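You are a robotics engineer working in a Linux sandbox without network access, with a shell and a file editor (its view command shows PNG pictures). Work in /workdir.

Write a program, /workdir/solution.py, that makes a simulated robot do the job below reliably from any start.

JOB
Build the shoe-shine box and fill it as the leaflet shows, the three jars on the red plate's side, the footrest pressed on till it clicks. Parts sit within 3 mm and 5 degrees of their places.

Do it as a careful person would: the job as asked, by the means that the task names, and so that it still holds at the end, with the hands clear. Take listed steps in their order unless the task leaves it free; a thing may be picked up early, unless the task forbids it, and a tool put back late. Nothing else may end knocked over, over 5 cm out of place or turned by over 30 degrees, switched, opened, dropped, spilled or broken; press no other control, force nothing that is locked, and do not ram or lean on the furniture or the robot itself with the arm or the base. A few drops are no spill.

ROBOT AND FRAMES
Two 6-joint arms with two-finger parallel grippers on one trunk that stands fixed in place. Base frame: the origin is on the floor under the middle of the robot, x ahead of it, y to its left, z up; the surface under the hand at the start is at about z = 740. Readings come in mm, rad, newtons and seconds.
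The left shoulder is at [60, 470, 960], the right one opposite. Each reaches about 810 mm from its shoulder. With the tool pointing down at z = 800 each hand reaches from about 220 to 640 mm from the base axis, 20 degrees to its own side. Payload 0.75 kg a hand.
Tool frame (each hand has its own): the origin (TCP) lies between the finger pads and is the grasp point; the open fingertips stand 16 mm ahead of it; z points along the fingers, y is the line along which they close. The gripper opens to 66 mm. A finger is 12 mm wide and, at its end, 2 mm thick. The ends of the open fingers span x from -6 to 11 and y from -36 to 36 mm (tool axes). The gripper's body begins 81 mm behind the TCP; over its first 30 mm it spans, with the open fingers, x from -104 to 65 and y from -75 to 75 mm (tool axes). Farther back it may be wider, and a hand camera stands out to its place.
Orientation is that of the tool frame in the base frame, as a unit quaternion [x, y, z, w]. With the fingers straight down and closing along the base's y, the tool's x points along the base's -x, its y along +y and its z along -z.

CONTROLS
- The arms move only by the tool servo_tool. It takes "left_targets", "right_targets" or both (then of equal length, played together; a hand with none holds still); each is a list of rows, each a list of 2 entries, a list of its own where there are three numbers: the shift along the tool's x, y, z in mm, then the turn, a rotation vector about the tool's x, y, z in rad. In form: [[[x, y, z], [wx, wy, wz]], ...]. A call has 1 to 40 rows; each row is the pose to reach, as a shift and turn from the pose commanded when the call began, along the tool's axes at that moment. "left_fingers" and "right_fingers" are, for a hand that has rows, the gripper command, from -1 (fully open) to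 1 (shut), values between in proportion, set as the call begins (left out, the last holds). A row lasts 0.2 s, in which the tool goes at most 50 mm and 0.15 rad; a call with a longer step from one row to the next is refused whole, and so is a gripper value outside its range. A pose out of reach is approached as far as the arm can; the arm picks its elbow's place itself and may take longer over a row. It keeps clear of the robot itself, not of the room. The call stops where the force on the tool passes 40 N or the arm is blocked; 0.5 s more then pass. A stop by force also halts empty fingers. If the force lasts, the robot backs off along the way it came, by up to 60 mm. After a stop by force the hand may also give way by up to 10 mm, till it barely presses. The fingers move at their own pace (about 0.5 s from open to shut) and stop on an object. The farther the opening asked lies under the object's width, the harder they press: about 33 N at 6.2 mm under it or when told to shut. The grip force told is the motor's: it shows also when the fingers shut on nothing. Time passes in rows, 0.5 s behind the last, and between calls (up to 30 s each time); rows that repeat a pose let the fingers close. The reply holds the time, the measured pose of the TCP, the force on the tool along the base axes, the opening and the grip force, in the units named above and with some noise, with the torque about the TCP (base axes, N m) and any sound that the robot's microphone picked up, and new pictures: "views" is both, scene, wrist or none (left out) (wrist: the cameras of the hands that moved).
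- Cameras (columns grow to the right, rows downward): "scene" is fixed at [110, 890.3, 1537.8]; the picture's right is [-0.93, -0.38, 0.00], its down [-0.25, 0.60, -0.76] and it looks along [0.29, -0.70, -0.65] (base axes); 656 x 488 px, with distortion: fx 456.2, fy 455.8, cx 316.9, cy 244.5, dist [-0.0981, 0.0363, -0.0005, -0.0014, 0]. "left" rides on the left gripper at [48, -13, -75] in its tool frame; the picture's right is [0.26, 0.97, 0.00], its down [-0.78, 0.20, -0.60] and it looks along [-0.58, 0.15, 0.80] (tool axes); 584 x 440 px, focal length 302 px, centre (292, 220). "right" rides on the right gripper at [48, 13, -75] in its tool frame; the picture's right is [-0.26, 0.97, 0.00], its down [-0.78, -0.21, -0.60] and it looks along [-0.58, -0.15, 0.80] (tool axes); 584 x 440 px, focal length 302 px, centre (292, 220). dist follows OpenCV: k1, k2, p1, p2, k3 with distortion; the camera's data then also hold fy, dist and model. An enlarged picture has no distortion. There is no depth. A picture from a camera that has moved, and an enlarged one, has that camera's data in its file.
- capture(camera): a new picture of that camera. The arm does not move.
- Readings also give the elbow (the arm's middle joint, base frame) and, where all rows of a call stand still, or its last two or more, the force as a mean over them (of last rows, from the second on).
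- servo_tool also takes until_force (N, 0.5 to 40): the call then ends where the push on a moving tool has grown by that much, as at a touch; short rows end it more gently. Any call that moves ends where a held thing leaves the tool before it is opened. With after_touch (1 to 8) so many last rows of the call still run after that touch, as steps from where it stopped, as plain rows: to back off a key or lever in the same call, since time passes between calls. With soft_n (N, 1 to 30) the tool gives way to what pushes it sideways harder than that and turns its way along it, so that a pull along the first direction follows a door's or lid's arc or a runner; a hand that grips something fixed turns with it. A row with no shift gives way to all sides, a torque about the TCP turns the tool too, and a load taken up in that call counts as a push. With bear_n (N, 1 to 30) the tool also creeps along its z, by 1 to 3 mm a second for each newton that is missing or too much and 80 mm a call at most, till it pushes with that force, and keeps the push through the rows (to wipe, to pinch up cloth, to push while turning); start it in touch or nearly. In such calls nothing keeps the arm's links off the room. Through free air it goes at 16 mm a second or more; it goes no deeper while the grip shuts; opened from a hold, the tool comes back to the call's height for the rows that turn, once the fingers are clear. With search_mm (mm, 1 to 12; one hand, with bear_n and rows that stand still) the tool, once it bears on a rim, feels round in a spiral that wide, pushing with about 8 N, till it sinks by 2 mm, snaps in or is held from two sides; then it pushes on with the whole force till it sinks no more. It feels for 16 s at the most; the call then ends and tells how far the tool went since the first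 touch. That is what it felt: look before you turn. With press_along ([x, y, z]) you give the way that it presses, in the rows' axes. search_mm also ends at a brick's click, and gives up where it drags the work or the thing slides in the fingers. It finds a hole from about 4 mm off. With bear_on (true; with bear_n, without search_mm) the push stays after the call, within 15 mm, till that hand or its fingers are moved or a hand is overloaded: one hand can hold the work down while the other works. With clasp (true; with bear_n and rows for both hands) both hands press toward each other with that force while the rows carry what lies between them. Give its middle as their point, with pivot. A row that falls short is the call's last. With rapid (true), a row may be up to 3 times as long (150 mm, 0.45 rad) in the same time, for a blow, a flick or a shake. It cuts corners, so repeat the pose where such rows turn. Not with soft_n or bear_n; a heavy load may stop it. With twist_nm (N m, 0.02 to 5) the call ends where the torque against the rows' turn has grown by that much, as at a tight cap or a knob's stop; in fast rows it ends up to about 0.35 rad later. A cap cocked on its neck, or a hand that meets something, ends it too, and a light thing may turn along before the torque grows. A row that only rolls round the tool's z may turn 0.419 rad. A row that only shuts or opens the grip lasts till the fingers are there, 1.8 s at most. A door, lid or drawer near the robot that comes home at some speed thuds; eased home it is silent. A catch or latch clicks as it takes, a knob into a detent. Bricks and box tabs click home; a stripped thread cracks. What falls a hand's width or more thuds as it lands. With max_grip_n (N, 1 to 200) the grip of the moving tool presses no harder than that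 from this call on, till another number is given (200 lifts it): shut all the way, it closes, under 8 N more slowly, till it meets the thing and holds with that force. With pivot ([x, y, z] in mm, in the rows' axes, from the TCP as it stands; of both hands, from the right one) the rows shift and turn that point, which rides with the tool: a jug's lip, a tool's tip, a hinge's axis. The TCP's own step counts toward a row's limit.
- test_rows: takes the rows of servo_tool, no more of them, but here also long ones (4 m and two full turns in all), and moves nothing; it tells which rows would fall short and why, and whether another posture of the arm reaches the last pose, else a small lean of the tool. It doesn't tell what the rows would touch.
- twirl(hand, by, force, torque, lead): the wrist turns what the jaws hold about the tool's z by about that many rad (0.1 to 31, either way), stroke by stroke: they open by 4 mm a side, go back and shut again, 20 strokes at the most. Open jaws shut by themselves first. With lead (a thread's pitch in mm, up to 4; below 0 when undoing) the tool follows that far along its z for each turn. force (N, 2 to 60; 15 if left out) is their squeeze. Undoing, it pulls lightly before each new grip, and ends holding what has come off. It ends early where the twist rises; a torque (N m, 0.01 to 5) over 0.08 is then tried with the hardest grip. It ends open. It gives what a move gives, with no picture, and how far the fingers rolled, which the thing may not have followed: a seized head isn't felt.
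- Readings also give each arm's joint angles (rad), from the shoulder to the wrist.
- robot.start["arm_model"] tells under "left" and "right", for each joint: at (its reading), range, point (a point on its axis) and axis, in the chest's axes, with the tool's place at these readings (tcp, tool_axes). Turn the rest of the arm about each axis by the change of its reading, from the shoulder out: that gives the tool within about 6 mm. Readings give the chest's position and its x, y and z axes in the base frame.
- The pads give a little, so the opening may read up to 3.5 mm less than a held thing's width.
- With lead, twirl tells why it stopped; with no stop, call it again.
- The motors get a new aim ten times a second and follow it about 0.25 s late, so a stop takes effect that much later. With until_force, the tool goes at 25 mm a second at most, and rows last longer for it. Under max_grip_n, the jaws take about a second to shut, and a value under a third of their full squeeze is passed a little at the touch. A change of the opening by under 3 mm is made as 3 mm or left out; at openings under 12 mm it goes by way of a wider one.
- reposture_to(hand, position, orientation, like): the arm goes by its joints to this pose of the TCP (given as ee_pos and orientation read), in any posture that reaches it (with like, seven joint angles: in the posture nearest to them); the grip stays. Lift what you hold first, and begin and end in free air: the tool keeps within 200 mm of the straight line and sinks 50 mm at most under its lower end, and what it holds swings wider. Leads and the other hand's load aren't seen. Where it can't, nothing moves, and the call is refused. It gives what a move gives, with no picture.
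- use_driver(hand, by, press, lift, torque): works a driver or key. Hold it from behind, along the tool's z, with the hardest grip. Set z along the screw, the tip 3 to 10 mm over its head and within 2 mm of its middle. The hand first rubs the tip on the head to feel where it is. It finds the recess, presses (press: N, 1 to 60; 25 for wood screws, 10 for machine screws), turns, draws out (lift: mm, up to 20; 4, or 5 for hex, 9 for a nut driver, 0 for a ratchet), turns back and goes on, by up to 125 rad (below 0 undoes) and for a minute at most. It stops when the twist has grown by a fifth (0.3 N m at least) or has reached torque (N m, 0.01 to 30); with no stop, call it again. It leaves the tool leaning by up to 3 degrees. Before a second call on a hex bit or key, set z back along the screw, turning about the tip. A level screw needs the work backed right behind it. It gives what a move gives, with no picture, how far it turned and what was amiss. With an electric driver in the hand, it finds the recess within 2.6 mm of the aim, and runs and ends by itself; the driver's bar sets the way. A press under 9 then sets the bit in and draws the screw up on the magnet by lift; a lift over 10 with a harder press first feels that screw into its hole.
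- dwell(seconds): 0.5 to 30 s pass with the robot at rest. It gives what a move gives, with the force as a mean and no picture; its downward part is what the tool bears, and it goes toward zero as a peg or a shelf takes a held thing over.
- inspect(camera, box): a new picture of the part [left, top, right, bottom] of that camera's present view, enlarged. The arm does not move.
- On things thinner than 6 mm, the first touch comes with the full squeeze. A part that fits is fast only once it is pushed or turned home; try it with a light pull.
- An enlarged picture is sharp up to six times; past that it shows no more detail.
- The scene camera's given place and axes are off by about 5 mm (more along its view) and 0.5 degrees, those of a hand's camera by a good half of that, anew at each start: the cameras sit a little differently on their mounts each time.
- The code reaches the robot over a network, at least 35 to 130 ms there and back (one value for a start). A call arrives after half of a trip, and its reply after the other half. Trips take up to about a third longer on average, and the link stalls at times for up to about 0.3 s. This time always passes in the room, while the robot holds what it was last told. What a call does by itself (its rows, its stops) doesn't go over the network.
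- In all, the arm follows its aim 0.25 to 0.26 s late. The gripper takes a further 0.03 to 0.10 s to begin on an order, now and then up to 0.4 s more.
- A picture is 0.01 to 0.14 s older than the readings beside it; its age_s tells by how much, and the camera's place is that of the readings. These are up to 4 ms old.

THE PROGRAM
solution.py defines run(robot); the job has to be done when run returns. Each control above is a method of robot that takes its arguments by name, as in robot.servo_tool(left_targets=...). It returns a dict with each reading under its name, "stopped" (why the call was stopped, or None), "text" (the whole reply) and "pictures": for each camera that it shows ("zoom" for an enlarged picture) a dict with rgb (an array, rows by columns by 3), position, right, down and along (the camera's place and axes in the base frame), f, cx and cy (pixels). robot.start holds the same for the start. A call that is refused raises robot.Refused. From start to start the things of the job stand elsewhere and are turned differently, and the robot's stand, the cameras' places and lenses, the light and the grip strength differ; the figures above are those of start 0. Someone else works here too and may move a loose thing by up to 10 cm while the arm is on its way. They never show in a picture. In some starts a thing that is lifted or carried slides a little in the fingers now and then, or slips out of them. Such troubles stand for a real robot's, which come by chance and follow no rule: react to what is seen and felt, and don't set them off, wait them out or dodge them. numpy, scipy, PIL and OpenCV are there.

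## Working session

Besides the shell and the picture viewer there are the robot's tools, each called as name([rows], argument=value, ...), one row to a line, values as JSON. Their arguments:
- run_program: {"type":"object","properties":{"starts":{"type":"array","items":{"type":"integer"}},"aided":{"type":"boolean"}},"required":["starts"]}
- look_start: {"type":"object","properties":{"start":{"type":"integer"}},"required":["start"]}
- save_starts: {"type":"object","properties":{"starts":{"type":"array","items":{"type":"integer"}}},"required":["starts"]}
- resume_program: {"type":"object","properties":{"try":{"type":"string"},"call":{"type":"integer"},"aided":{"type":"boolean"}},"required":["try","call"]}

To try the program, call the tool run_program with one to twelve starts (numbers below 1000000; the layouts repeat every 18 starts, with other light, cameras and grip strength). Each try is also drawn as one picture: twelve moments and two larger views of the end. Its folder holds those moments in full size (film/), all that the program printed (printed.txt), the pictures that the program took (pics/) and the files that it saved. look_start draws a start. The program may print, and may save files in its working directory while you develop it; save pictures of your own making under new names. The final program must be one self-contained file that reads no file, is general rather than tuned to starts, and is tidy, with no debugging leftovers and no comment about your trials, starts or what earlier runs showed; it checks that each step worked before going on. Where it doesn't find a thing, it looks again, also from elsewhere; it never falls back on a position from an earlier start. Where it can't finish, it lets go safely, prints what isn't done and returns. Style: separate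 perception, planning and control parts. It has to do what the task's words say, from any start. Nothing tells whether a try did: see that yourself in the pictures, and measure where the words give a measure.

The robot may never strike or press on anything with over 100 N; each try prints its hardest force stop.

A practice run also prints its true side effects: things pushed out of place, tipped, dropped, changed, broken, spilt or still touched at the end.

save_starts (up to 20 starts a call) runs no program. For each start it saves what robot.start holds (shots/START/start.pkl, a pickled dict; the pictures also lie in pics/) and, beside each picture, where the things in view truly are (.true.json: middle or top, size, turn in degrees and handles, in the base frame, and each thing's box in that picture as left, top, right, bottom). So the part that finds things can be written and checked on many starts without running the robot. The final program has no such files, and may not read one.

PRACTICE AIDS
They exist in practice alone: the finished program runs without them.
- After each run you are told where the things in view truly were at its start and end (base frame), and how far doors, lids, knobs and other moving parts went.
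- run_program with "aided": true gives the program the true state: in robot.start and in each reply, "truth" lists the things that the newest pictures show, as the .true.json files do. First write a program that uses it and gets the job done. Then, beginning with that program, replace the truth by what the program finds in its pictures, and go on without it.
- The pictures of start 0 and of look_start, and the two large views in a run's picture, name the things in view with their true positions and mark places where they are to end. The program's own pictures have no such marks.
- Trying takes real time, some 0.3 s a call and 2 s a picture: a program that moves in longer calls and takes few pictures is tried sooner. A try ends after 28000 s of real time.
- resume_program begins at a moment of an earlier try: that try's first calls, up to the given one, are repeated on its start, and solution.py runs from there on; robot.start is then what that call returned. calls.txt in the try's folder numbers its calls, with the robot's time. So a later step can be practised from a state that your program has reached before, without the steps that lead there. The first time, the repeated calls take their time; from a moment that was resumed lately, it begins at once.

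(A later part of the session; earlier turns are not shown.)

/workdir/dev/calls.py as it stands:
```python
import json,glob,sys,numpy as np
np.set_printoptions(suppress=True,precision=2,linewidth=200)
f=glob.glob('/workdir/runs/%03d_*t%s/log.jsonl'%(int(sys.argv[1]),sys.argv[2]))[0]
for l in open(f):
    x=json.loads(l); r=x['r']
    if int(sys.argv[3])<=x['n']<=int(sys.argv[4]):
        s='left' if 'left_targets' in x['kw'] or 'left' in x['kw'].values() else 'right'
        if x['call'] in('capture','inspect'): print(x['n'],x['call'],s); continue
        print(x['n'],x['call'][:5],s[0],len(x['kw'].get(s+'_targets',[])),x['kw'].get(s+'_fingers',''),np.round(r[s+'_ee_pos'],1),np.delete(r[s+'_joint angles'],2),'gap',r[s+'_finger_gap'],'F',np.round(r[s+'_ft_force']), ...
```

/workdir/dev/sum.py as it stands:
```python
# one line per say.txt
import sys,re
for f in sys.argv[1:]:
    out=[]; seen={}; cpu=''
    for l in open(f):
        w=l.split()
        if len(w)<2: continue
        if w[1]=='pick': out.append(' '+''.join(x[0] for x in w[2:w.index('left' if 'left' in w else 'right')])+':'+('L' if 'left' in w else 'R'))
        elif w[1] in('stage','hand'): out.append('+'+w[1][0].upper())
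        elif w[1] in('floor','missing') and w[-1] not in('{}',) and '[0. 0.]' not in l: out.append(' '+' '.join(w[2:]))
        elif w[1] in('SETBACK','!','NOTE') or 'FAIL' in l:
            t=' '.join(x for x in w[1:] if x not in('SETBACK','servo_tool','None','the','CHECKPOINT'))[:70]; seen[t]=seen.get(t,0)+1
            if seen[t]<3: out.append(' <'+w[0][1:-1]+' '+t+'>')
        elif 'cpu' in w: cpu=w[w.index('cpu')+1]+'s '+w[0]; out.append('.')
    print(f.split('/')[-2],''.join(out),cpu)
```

run_program(starts=[40,32,29])

```text
start 40: the program ran to its end; ended at 2008 s after 1179 calls; force stops 0; side effects: none; picture: runs/030_start40/film.png
truly, at the start (base frame, mm): box floor middle [494.0, -16.0, 750.0], turned -80.0 degrees; long green panel middle [533.0, 394.0, 769.0], turned -11.0 degrees; short green panel middle [519.0, 315.0, 769.0], turned -11.0 degrees; slotted divider middle [504.0, 237.0, 769.0], turned -11.0 degrees; brown rail middle [316.0, 98.0, 746.0], turned 16.0 degrees; long green panel middle [526.0, 355.0, 769.0], turned -11.0 degrees; short green panel middle [511.0, 276.0, 769.0], turned -11.0 degrees; slotted divider middle [497.0, 197.0, 769.0], turned -11.0 degrees; brown rail middle [323.0, -128.0, 746.0], turned 6.0 degrees; handle board middle [541.0, 433.0, 813.0], turned -11.0 degrees; corner post middle [487.0, -337.0, 775.0], turned 109.0 degrees; corner post middle [409.0, -490.0, 775.0], turned 145.0 degrees; corner post middle [455.0, -261.0, 775.0], turned -2.0 degrees; corner post middle [635.0, -515.0, 775.0], turned -22.0 degrees; black cream jar middle [512.0, -399.0, 771.0], turned -89.0 degrees; brown cream jar middle [516.0, -261.0, 771.0], turned 107.0 degrees
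truly, at the end (base frame, mm): box floor middle [471.0, -2.0, 750.0], turned -79.0 degrees; long green panel middle [549.0, 12.0, 783.0], turned 101.0 degrees; short green panel middle [496.0, -126.0, 783.0], turned 11.0 degrees; slotted divider middle [464.0, 36.0, 783.0], turned 11.0 degrees; brown rail middle [448.0, 120.0, 812.0], turned -79.0 degrees; long green panel middle [395.0, -18.0, 783.0], turned -79.0 degrees; short green panel middle [448.0, 121.0, 783.0], turned -169.0 degrees; slotted divider middle [479.0, -42.0, 783.0], turned -169.0 degrees; brown rail middle [496.0, -125.0, 812.0], turned 101.0 degrees; handle board middle [472.0, -3.0, 827.0], turned -79.0 degrees; corner post middle [419.0, -140.0, 783.0], turned 11.0 degrees; corner post middle [573.0, -110.0, 783.0], turned 101.0 degrees; corner post middle [371.0, 105.0, 783.0], turned -79.0 degrees; corner post middle [525.0, 136.0, 783.0], turned -169.0 degrees; black cream jar middle [418.0, 69.0, 791.0], turned 43.0 degrees; brown cream jar middle [433.0, -8.0, 791.0], turned -153.0 degrees
The box is built and filled.

start 32: the program ran to its end; ended at 2537 s after 1293 calls; force stops 0; side effects: none; picture: runs/030_start32/film.png
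truly, at the start (base frame, mm): box floor middle [500.0, 12.0, 750.0], turned -84.0 degrees; long green panel middle [488.0, 421.0, 769.0], turned 0.0 degrees; short green panel middle [488.0, 341.0, 769.0], turned 0.0 degrees; slotted divider middle [488.0, 261.0, 769.0], turned 0.0 degrees; brown rail middle [329.0, 205.0, 746.0], turned 0.0 degrees; long green panel middle [488.0, 381.0, 769.0], turned 0.0 degrees; short green panel middle [488.0, 301.0, 769.0], turned 0.0 degrees; slotted divider middle [488.0, 221.0, 769.0], turned 0.0 degrees; brown rail middle [329.0, -69.0, 746.0], turned -1.0 degrees; handle board middle [488.0, 461.0, 813.0], turned 0.0 degrees; corner post middle [535.0, -331.0, 775.0], turned -66.0 degrees; corner post middle [650.0, -260.0, 775.0], turned 157.0 degrees; corner post middle [668.0, -348.0, 775.0], turned -74.0 degrees; corner post middle [383.0, -182.0, 775.0], turned 144.0 degrees; black cream jar middle [545.0, -479.0, 771.0], turned 157.0 degrees; brown cream jar middle [705.0, -171.0, 771.0], turned -173.0 degrees
truly, at the end (base frame, mm): box floor middle [486.0, 36.0, 750.0], turned -85.0 degrees; long green panel middle [564.0, 42.0, 783.0], turned 95.0 degrees; short green panel middle [495.0, -89.0, 783.0], turned 5.0 degrees; slotted divider middle [489.0, -4.0, 783.0], turned 4.0 degrees; brown rail middle [476.0, 160.0, 812.0], turned -85.0 degrees; long green panel middle [408.0, 29.0, 783.0], turned -85.0 degrees; short green panel middle [476.0, 161.0, 783.0], turned -175.0 degrees; slotted divider middle [482.0, 76.0, 783.0], turned 4.0 degrees; brown rail middle [496.0, -89.0, 812.0], turned -86.0 degrees; handle board middle [486.0, 36.0, 828.0], turned -85.0 degrees; corner post middle [574.0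, -83.0, 783.0], turned 94.0 degrees; corner post middle [554.0, 167.0, 783.0], turned -175.0 degrees; corner post middle [398.0, 154.0, 783.0], turned -85.0 degrees; black cream jar middle [441.0, 112.0, 791.0], turned 124.0 degrees; brown cream jar middle [448.0, 32.0, 791.0], turned -168.0 degrees; white cream jar middle [454.0, -48.0, 791.0], turned -155.0 degrees
Stopped: there is no way to take the brush
Not done: brush, footrest.

start 29: the program ran to its end; ended at 1934 s after 1061 calls; force stops 0; side effects: none; picture: runs/030_start29/film.png
truly, at the start (base frame, mm): box floor middle [498.0, 134.0, 750.0], turned -90.0 degrees; long green panel middle [485.0, 556.0, 769.0], turned -9.0 degrees; short green panel middle [473.0, 477.0, 769.0], turned -9.0 degrees; slotted divider middle [461.0, 398.0, 769.0], turned -9.0 degrees; brown rail middle [332.0, 267.0, 746.0], turned -6.0 degrees; long green panel middle [479.0, 517.0, 769.0], turned -9.0 degrees; short green panel middle [467.0, 437.0, 769.0], turned -9.0 degrees; slotted divider middle [455.0, 358.0, 769.0], turned -9.0 degrees; brown rail middle [336.0, 34.0, 746.0], turned -162.0 degrees; handle board middle [491.0, 596.0, 813.0], turned -9.0 degrees; corner post middle [761.0, -191.0, 775.0], turned -99.0 degrees; corner post middle [580.0, -222.0, 775.0], turned -59.0 degrees; corner post middle [599.0, -155.0, 775.0], turned 115.0 degrees; corner post middle [440.0, -250.0, 780.0], turned -91.0 degrees; black cream jar middle [607.0, -377.0, 771.0], turned 67.0 degrees; brown cream jar middle [569.0, -299.0, 771.0], turned -17.0 degrees
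truly, at the end (base frame, mm): box floor middle [498.0, 134.0, 750.0], turned -90.0 degrees; long green panel middle [577.0, 134.0, 783.0], turned 90.0 degrees; short green panel middle [498.0, 9.0, 783.0], turned 0.0 degrees; slotted divider middle [499.0, 95.0, 783.0], turned 180.0 degrees; brown rail middle [498.0, 9.0, 812.0], turned -90.0 degrees; long green panel middle [420.0, 134.0, 783.0], turned -90.0 degrees; short green panel middle [499.0, 259.0, 783.0], turned -180.0 degrees; slotted divider middle [499.0, 175.0, 783.0], turned 180.0 degrees; brown rail middle [499.0, 259.0, 812.0], turned -90.0 degrees; handle board middle [499.0, 135.0, 827.0], turned -90.0 degrees; corner post middle [577.0, 259.0, 783.0], turned 180.0 degrees; corner post middle [420.0, 259.0, 783.0], turned -90.0 degrees; corner post middle [576.0, 9.0, 783.0], turned 89.0 degrees; corner post middle [420.0, 9.0, 783.0], turned 0.0 degrees; black cream jar middle [460.0, 214.0, 791.0], turned -157.0 degrees; brown cream jar middle [460.0, 134.0, 791.0], turned 73.0 degrees
The box is built and filled.
```

```bash
cd /workdir; python3 dev/sum.py runs/030_start{40,32,29}/say.txt; for s in 40 32 29; do grep "stand\|final" runs/030_start$s/say.txt | cut -c1-460 | sed "s/('//g; s/', '/ /g; s/')//g" | tr '\n' ';'; echo; done; for l in 4 1 2 5 6 7 8 9 13 15 16 17; do python3 dev/sum.py /tmp/mock_$l/say.txt; done
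```

```text
030_start40  move [-21.65 12.5 ] 1 cp:R. cp:R. cp:R. cp:R+S cp:L+S cp:L. lp:L. lp:L+S lp:L. sp:L. sp:L+S sp:R. d:L. d:L+S d:R. hb:L. r:R. r:L. bj:R <863 brown jar does not sit right> bj:R. bj:R. wj:R. b:R+S b:L <1012 brush does not sit right> b:L. b:R. c:R. f:R <1153 ! {'heard': 'snap'}>. 303s [1158]
030_start32  move [-12.5 21.65] 0 cp:R. cp:R. cp:R+S cp:L. cp:R+S cp:L. lp:L. lp:L+S lp:L+S lp:L. sp:L. sp:L+S sp:R. d:L. d:L. hb:L. r:R. r:L. bj:R. wj:R. <848 NOTE aside can> bj:R. b:R+S b:L <961 brush does not sit right> b:L <972 brush is not where it was> <1039 there is no way to take short panel> b:R+S b:L. c:R. <1188 there is no way to take brush> <1188 there is no way to take brush> <1292 FAIL Setback('there is no way to take brush') t=2518> 414s [1188]
030_start29  cp:R. cp:R+S cp:L. cp:R. cp:R <200 corner post is not where it was> cp:R+S cp:L. lp:L. lp:L+S lp:L. sp:L. sp:L. d:L. d:L. hb:L. r:L. r:L. bj:R. bj:R+S bj:L. wj:R. b:R+S b:L. b:R+S b:L. c:R <929 can does not sit right> c:L. f:R+S f:L <1033 ! {'heard': 'snap'}>. 304s [1038]
[858] stand 9 [-1.73  1.72  6.17] tilt 0.7;[892] stand 9 [0.14 0.21 1.35] tilt 0.2;[919] stand 4 [ 0.13 -0.71  0.17] tilt 0.2;[946] stand 3 [ 0.41 -0.38  1.89] tilt 0.3;[1007] stand 9 [ 1.51 -0.73  5.21] tilt 7.6;[1039] stand 3 [-0.05  0.71  0.52] tilt 0.1;[1068] stand 2 [-0.27 -0.53  0.89] tilt 6.8;[1096] stand 4 [0.16 0.64 0.37] tilt 6.8;[1120] final [corne 1.1/0.5, corne 0.7/0.6, corne 0.6/0.4, corne 0.2/0.6, long  0.7/0.2, long  1.0/0.3, short 0.7/0.4, short 0.3/0.1, divid 0.3/0.0, divid 0.5/0.2, handl 0.5/0.1, rail 0.5/0.2, rail 0.6/0.1, brown 1.4/0.1, black 0.9/0.0, white 1.5/0.0, brush 1.0/0.0, bottl 1.4/0.0, can 1.4/0.1];[1178] final [corne 1.1/0.5, corne 0.7/0.6, corne 0.6/0.4, corne 0.2/0.6, long  0.7/0.3, long  0.9/0.2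, short 0.7/0.4, short 0.3/0.1, divid 0.3/0.1, divid 0.5/0.2, handl 0.5/0.1, rail 0.5/0.3, rail 0.5/0.0, brown 1.5/0.1, black 0.8/0.1, white 1.5/0.1, brush 0.9/0.0, bottl 1.4/0.1, can 1.5/0.0, footr 0.7/0.5];
[810] stand 1 [-0.14  0.08  0.38] tilt 0.1;[845] stand 9 [1.28 0.18 0.92] tilt 0.2;[900] stand 3 [0.3  0.47 0.81] tilt 0.2;[956] stand 1 [ 0.07 -0.3   2.33] tilt 7.1;[1154] stand 4 [-0.52  0.48  0.42] tilt 0.2;[1185] stand 4 [0.62 0.37 1.3 ] tilt 7.0;
[705] stand 1 [ 0.43 -0.07  0.58] tilt 0.2;[759] stand 3 [0.2  0.66 1.58] tilt 0.2;[786] stand 2 [-0.16 -0.    1.36] tilt 0.3;[839] stand 0 [0.26 0.4  2.35] tilt 0.3;[895] stand 3 [ 0.24 -0.66  1.14] tilt 0.4;[924] stand 4 [ 0.7  -0.23  0.26] tilt 7.3;[954] stand 3 [0.29 0.45 1.28] tilt 0.1;[977] final [corne 0.4/1.4, corne 0.6/1.0, corne 0.7/0.9, corne 1.1/0.8, long  0.8/0.3, long  0.8/0.1, short 0.4/0.6, short 0.4/0.5, divid 0.4/0.3, divid 0.2/0.2, handl 0.4/0.1, rail 0.5/0.4, rail 0.6/0.2, brown 0.5/0.1, black 0.7/0.0, white 0.4/0.0, brush 0.4/0.0, bottl 2.1/0.0, can 0.4/0.0];[1060] final [corne 0.3/1.3, corne 0.6/0.6, corne 0.6/0.7, corne 0.9/0.6, long  0.7/0.4, long  0.8/0.1, short 0.4/0.6, short 0.4/0.5, divid 1.0/0.3, divid 0.4/0.3, handl 1.1/0.3, rail 0.6/0.5, rail 0.2/0.3, brown 0.4/0.1, black 0.6/0.0, white 0.2/0.0, brush 0.5/0.0, bottl 2.2/0.0, can 0.4/0.0, footr 1.3/0.5];
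mock_4  move [-21.65 12.5 ] 1 cp:R. cp:R. cp:R. cp:R+S cp:L. lp:L. lp:L+S lp:L. sp:L. sp:L+S sp:R. d:L. d:L+S d:R. hb:L. r:R. r:L. bj:R. bj:R. wj:R. b:R+S b:L. b:R. c:R. f:R <843 footrest does not sit right> 198s [811]
mock_1  cp:R. cp:R+S cp:L. cp:R+S cp:L. cp:R+S cp:R. lp:L. lp:L+S lp:L+S lp:L. sp:L. sp:L+S sp:R. d:L. d:L. hb:L. r:L. r:R. bj:R. bj:R+S bj:L. wj:R. b:R+S b:L. b:L. c:R. f:R <873 footrest does not sit right> 177s [841]
mock_2  cp:R. cp:R. cp:R+S cp:L. cp:R+S cp:L. lp:L. lp:L+S lp:L. sp:L. sp:L. d:L. d:L. hb:L. r:L. r:L. bj:R. bj:R+S bj:L. wj:R. b:R+S b:L. b:R+S b:L. c:R. f:R <806 footrest does not sit right> 186s [774]
mock_5  cp:R. cp:L. cp:R. cp:R+S cp:L. lp:L. lp:L+S lp:L. sp:L. sp:L. d:L. d:L. hb:L. r:L. r:L. bj:R. bj:R+S bj:L. wj:R. b:R+S b:L. b:L. c:R. f:L <759 footrest does not sit right> 165s [727]
mock_6  cp:R. cp:R. cp:R+S cp:L. cp:R+S cp:L. lp:L. lp:L+S lp:L. sp:L. sp:L. d:L. d:L. hb:L. r:L. r:R. bj:R. bj:R. wj:R. b:R+S b:L. b:R+S b:L. c:L. f:R <774 footrest does not sit right> 194s [742]
mock_7  cp:R. cp:R. cp:R+S cp:L. cp:R+S cp:L. lp:L. lp:L+S lp:R. sp:L. sp:L+S sp:R. d:L. d:L. hb:L. r:R. r:L. bj:R. bj:R. wj:R. b:R. b:R. c:R. f:R <761 footrest does not sit right> 130s [729]
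mock_8  cp:R. cp:R. cp:R. cp:R+S cp:L. lp:L. lp:L+S lp:R. sp:L. sp:L+S sp:R. d:L. d:L+S d:R. hb:L. r:L. r:R. bj:R. bj:R. wj:R. b:R. b:R. c:R. f:R <754 footrest does not sit right> 129s [722]
mock_9  cp:R. cp:R. cp:R+S cp:L. cp:R+S cp:L. lp:L. lp:L+S lp:L. sp:L. sp:L. d:L. d:L. hb:L. r:L. r:L. bj:R. bj:R+S bj:L. wj:R. b:R+S b:L. b:R+S b:L. c:R. f:R <810 footrest does not sit right> 180s [778]
mock_13  cp:R. cp:R. cp:R+S cp:L. cp:R+S cp:L. lp:L. lp:L+S lp:L <253 long panel is not where it was> 91s [219]
mock_15  cp:R. cp:R. cp:L. cp:R+S cp:L. lp:L. lp:L+S lp:R. sp:L. sp:L+S sp:R. d:L. d:L. hb:L. r:R. r:L. bj:R. bj:R. wj:R. b:R. b:R. c:R. f:R <731 footrest does not sit right> 124s [699]
mock_16  move [-21.65 12.5 ] 0 cp:L. cp:R. cp:R. cp:R+S cp:L. lp:L. lp:L+S lp:R+S lp:L. sp:L. sp:L. d:L. d:L. hb:L. r:L. r:L. bj:R. bj:R+S bj:L. wj:R. b:R+S b:L. c:R. b:R+S b:L. f:R <838 footrest does not sit right> 233s [806]
mock_17  cp:R. cp:R. cp:R+S cp:L. cp:R+S cp:L. lp:L. lp:L+S lp:L. sp:L. sp:L. d:L. d:L. hb:L. r:L. r:R. bj:R. bj:R. wj:R. b:R+S b:L. b:R+S b:L. c:R. f:R <769 footrest does not sit right> 152s [737]
```

View /workdir/runs/030_start32/film.png

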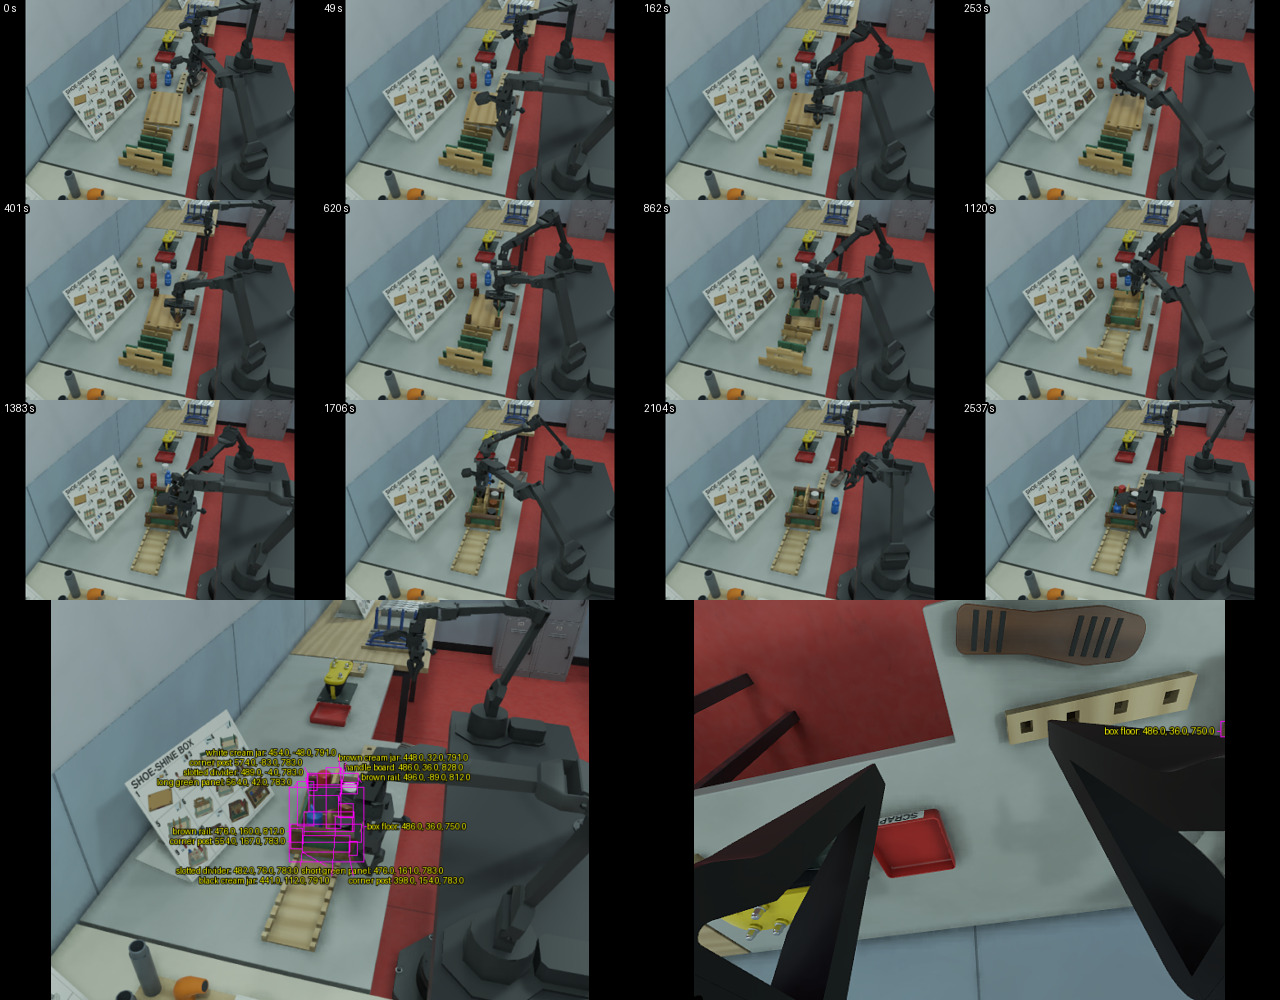

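```bash
cd /workdir; awk -F'[][]' '$2>=930' runs/030_start32/say.txt | cut -c1-200 | head -24; awk -F'[][]' '$2>=946 && $2<=1040' runs/030_start32/see.txt | grep "brush\|short" | cut -c1-130; python3 dev/show.py 0.6 4 30:32:952=brush 954=brush 959=brush 961=brush 964=brush 966=brush 969=brush 972=brush
```

```text
[930] pick brush left [ 0.25 -0.93 80.24  1.85  2.41 -0.12]
[943] place
[956] stand 1 [ 0.07 -0.3   2.33] tilt 7.1
[961] left True 2.6 mm 0.1 deg
[961] SETBACK the brush does not sit right
[961] pick brush left [-11.82   6.82  78.98   2.64  -0.71   1.09]
[972] SETBACK the brush is not where it was
[1039] searched {'short panel': 1, 'brush': 1} [('white jar', array([457.26, -40.32, 760.24,  -0.  ,  -0.  ,  -1.48]))]
[1039] SETBACK there is no way to take the short panel
[1103] searched {} [('brush', array([521.93,  32.17, 760.72,  -0.  ,  -0.  ,  -1.48]))]
[1103] pick bottle right [ -0.25   0.93 107.24  -2.43   1.86   0.16]
[1114] stage
[1127] pick bottle left [ -7.45  -0.   104.98   3.08   0.     0.61]
[1140] place
[1154] stand 4 [-0.52  0.48  0.42] tilt 0.2
[1157] left True 1.1 mm 0.2 deg
[1157] CHECKPOINT bottle[0.7 0.8 0.  0.  0.  0. ] cpu 403 t=2150
[1157] pick can right [ 0.    0.   85.   -1.11  2.68  0.15]
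[1171] place
[1185] stand 4 [0.62 0.37 1.3 ] tilt 7.0
[1188] left True 0.5 mm 0.0 deg
[1188] CHECKPOINT can[-0.  -0.5  0.   0.   0.   0. ] cpu 414 t=2210
[1188] SETBACK there is no way to take the brush
[1188] SETBACK there is no way to take the brush
[948] brush NO 0.15/0.19 n 61 s 0.9 [-0.   0.6 -3.2] [0.4 0.4 0. ] sd [0.6 0.7 0.8] [0.3 0.2 7.5]
[950] brush MOVED 0.18/0.76 n 72 s 1.9 [-0.7  4.7  6.6] [ 0.4  0.5 -0. ] sd [0.5 0.7 0.8] [0.3 0.2 7.5]
[952] brush MOVED 0.19/0.84 n 51 s 1.4 [ 0.5 -3.8 -4.7] [-0.4 -0.  -0. ] sd [1.1 0.8 0.8] [0.2 0.6 7.6]
[954] brush OK 0.91 n 39 s 2.3 [0.8 0.1 0.1] [-0.2 -0.1 -0. ] sd [0.7 2.9 0.9] [2.5 0.2 7.8]
[959] brush OK 0.88/0.88 n 63 s 4.1 [-2.4 -1.   0.1] [0.1 0.1 0.1] sd [0.7 0.6 0.2] [0.1 0.1 7.8]
[961] brush OK 0.69 n 72 s 0.9 [-0.  -0.   0.1] [-0.  0. -0.] sd [0.3 0.1 0.2] [0.1 0.1 7.8]
[964] brush OK 0.92 n 38 s 1.0 [ 0.  -0.5  0.3] [-0. -0. -0.] sd [0.6 0.7 0.6] [0.1 0.1 7.8]
[967] brush OK 0.92 n 47 s 1.6 [-0.1 -0.3 -0.2] [-0.1 -0.1  0. ] sd [0.3 0.3 0.4] [0.1 0.1 7.8]
[993] short panel NO 0.43 n 10 s 0.5 [ 0. -0.  0.] [-0. -0.  0.] sd [0.1 0.2 0.2] [0.2 0.1 0.1]
[1039] short panel NO 0.87 n 8 s 0.1 [ 0.  0. -0.] [ 0. -0. -0.] sd [0.3 0.3 0.3] [0.2 0.1 0.1]
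[1039] short panel NO 0.68 n 10 s 0.3 [-0. -0.  0.] [-0.  0.  0.] sd [0.3 0.2 0.3] [0.2 0.1 0.1]
[1039] short panel NO 0.23 n 13 s 0.3 [-0.1 -0.   0. ] [0. 0. 0.] sd [0.2 0.2 0.3] [0.2 0.1 0.1]
[1039] short panel NO 0.36 n 7 s 0.2 [ 0. -0.  0.] [-0.  0.  0.] sd [0.1 0.3 0.2] [0.2 0.1 0.1]
```

View /workdir/dev/v/a.png

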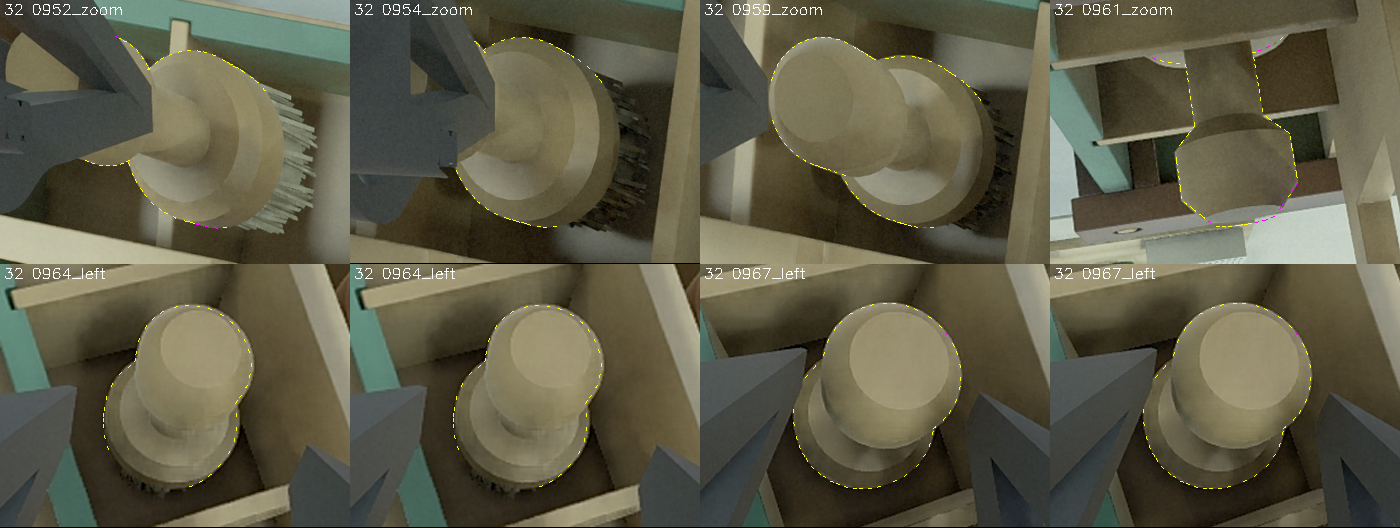

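```bash
cd /workdir; python3 dev/calls.py 30 32 965 973 | cut -c1-150; python3 dev/calls.py 30 40 846 860 | cut -c1-150; python3 dev/calls.py 30 40 996 1008 | cut -c1-150; grep "pick br" runs/030_start40/say.txt; python3 dev/show.py 0.75 3 30:32:970 30:40:848 861 997 1010 30:29:927
```

```text
965 servo l 15  [541.9  66.  863.4] [0.46 1.19 0.46 0.85 1.46 1.53] gap 42.5 F [-14.   8.   1.]  
966 servo l 7  [533.7  55.8 839.8] [0.48 1.21 0.49 0.86 1.42 1.52] gap 42.5 F [ 8. -3.  1.]  
967 capture left
968 servo l 7  [535.9  56.6 853.7] [0.47 1.19 0.49 0.86 1.44 1.52] gap 42.5 F [ 2. -1. -4.]  
969 servo l 4  [537.7  54.7 863.9] [0.48 1.2  0.43 0.85 1.46 1.54] gap 42.5 F [-18.   9.   3.]  
970 servo l 3 1.0 [534.8  55.8 849.6] [0.48 1.2  0.47 0.86 1.44 1.53] gap 0.0 F [ 5. -1.  3.]  
971 servo l 3 -0.288 [534.6  56.1 847.2] [0.48 1.2  0.47 0.86 1.44 1.52] gap 42.2 F [ 6. -3.  1.]  
972 servo l 9  [548.9  86.1 879.4] [0.42 1.17 0.44 0.85 1.52 1.54] gap 42.2 F [17. -8. -2.]  
973 servo l 11  [516.   83.7 955. ] [0.63 0.6  1.11 0.27 1.02 2.64] gap 42.2 F [12. -8.  1.]  
846 inspect left
847 servo r 15  [426.7  -4.9 828. ] [ 0.96  0.83  1.08 -0.21  1.   -2.61] gap 45.4 F [2. 3. 7.]  
848 inspect left
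849 servo r 5  [427.5  -2.6 827.7] [ 0.96  0.83  1.08 -0.2   0.98 -2.61] gap 45.4 F [ 4.  4. 12.]  
850 servo r 5  [427.5  -2.5 827.6] [ 0.96  0.83  1.09 -0.2   0.98 -2.61] gap 45.4 F [ 4.  5. 13.]  
851 servo r 3  [427.5  -2.5 827.6] [ 0.96  0.83  1.09 -0.21  0.98 -2.61] gap 45.4 F [ 6.  8. 13.]  
852 servo r 4  [427.3  -2.6 827.6] [ 0.96  0.83  1.09 -0.2   0.98 -2.61] gap 45.4 F [1. 1. 8.]  
853 servo r 4  [426.8  -2.  827.6] [ 0.96  0.83  1.09 -0.2   0.98 -2.62] gap 45.4 F [-4. -7.  4.]  
854 servo r 4  [426.5  -1.9 827.6] [ 0.96  0.83  1.09 -0.21  0.98 -2.61] gap 45.4 F [1. 1. 8.]  
855 servo r 4  [426.5  -2.1 827.6] [ 0.96  0.83  1.09 -0.2   0.98 -2.61] gap 45.4 F [ 6.  8. 11.]  
856 servo r 5  [426.5  -2.1 827.5] [ 0.96  0.83  1.09 -0.2   0.98 -2.61] gap 45.4 F [-4. -4.  9.]  
857 servo r 3  [426.6  -2.  827.5] [ 0.96  0.83  1.09 -0.2   0.98 -2.61] gap 45.4 F [-6. -6.  8.]  
858 servo r 4  [426.7  -2.1 827.6] [ 0.96  0.83  1.09 -0.2   0.98 -2.61] gap 45.4 F [-6. -6.  5.]  
859 servo r 3 -0.8 [426.6  -4.3 821.8] [ 0.96  0.84  1.08 -0.2   0.99 -2.62] gap 59.4 F [-0. -0.  2.]  
860 servo r 8  [416.1 -10.8 864.7] [ 0.97  0.74  1.11 -0.2   1.06 -2.62] gap 59.4 F [ 6. 10. -3.]  
996 servo l 13  [522.4   8.7 841.6] [ 0.58  1.04  0.81  0.88  1.06 -1.33] gap 28.1 F [ 4. -2.  2.]  
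997 inspect right
998 servo l 3  [522.7   8.7 839.6] [ 0.58  1.04  0.81  0.89  1.06 -1.34] gap 28.4 F [ 3. -2.  5.]  
999 servo l 4  [523.    8.4 839.6] [ 0.58  1.04  0.81  0.89  1.06 -1.34] gap 28.4 F [4. 1. 7.]  
1000 servo l 5  [524.6   8.1 839.8] [ 0.58  1.05  0.81  0.88  1.05 -1.33] gap 28.4 F [-4.  7.  7.]  
1001 servo l 4  [522.6   7.4 839.3] [ 0.58  1.05  0.81  0.9   1.06 -1.33] gap 28.4 F [ 7. -3.  8.]  
1002 servo l 4  [522.5   7.8 838.8] [ 0.58  1.05  0.81  0.89  1.06 -1.33] gap 28.4 F [ 3.  1. 10.]  
1003 servo l 3  [522.7   7.8 838.8] [ 0.58  1.05  0.81  0.89  1.06 -1.33] gap 28.4 F [ 2.  1. 10.]  
1004 servo l 3  [522.9   7.8 838.8] [ 0.58  1.05  0.82  0.9   1.05 -1.33] gap 28.4 F [13. -4. 11.]  
1005 servo l 4  [524.4   8.1 839.7] [ 0.58  1.05  0.81  0.88  1.05 -1.33] gap 28.4 F [-13.  11.   5.]  
1006 servo l 4  [522.8   7.4 839.5] [ 0.58  1.05  0.81  0.89  1.05 -1.33] gap 28.4 F [10. -4. 11.]  
1007 servo l 4  [522.9   7.5 839.4] [ 0.58  1.05  0.82  0.9   1.05 -1.33] gap 28.4 F [13. -5. 12.]  
1008 servo l 3 -0.285 [523.7   7.7 839.3] [ 0.58  1.05  0.82  0.9   1.05 -1.33] gap 42.4 F [12. -4. 12.]  
[828] pick brown jar right [ 1.54  5.75 66.86  1.78 -2.32  0.23]
[863] pick brown jar right [ 1.93 -7.2  65.98 -1.71 -2.23 -0.34]
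[949] pick brush right [-0.25 -0.25 73.12 -1.11  2.68  0.15]
[975] pick brush left [ 2.38  2.38 72.12  2.46  1.02 -1.02]
[1012] pick brush left [-6.32  3.65 78.09  0.61  2.29 -0.25]
```

View /workdir/dev/v/a.png

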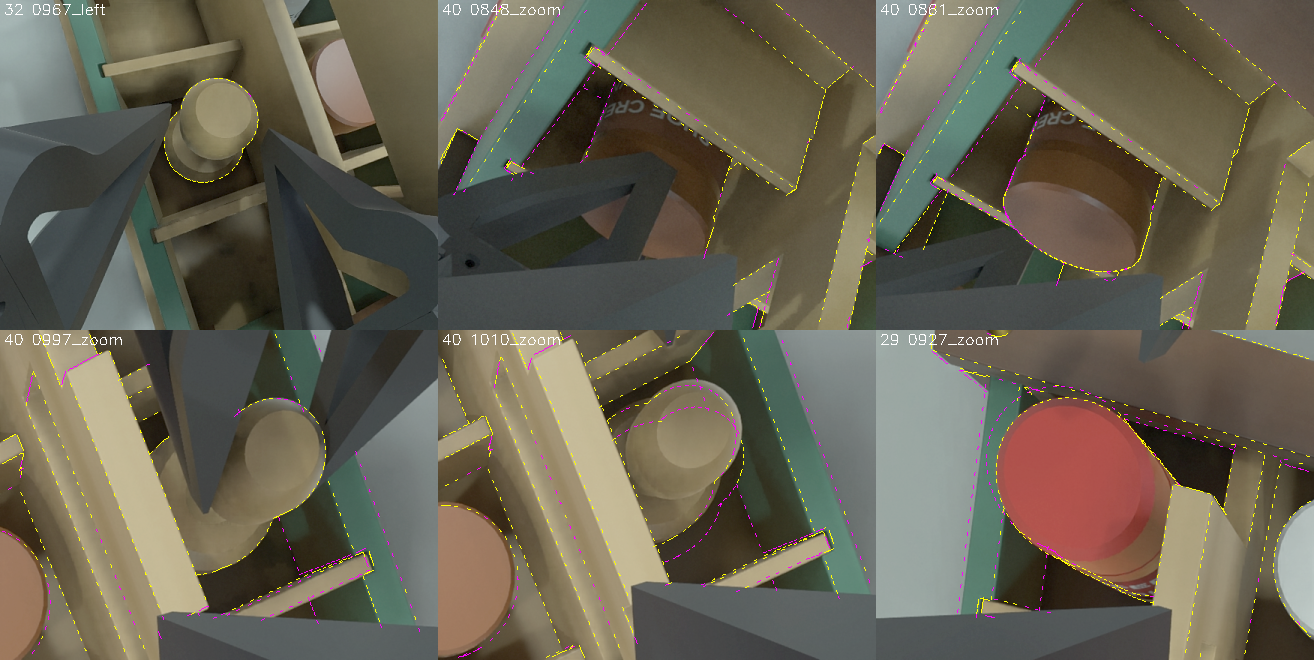

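```bash
cd /workdir; ls; wc -l src/*; ls dev
```

```text
__pycache__
dev
pics
runs
shots
solution.py
src
src_v1
start0
   339 src/a_geometry.py
   151 src/b_robot.py
   173 src/c_parts.py
    92 src/d_belief.py
   346 src/e_vision.py
   350 src/f_search.py
   198 src/g_grasps.py
   206 src/h_planning.py
   275 src/i_transfer.py
   204 src/j_control.py
   425 src/k_moves.py
   128 src/l_fitting.py
   163 src/m_job.py
  3050 total
acc.py
acc2.py
build.sh
c1.py
c2.py
c3.py
c4.py
cal6.pkl
calls.py
ck.txt
cs.py
dry.sh
dryall.sh
e1.py
e2.py
e3.py
e4.py
e5.py
e6.py
e7.py
e8.py
ed.py
fit0.py
fitround.py
g1.pkl
g1.py
g10.py
g11.py
g12.py
g2.py
g3.py
g4.py
g5.py
g6.py
g7.py
g8.py
g9.py
gd.py
geo0.py
j1.py
j10.py
j11.py
j12.py
j2.py
j3.py
j4.py
j5.py
j6.py
j7.py
j8.py
j9.py
mock.py
mont.py
off.py
p1.py
p2.py
p3.py
p4.py
plan.py
r1.py
r2.py
r3.py
rec.py
replay.py
s1.py
show.py
sum.py
t1.py
t2.py
t3.py
t4.py
t5.py
t6.py
t7.py
turn.py
v
why.py
x1.py
x2.py
x3.py
x4.py
x5.py
x6.py
x7.py
x8.py
x9.py
xbase.py
```

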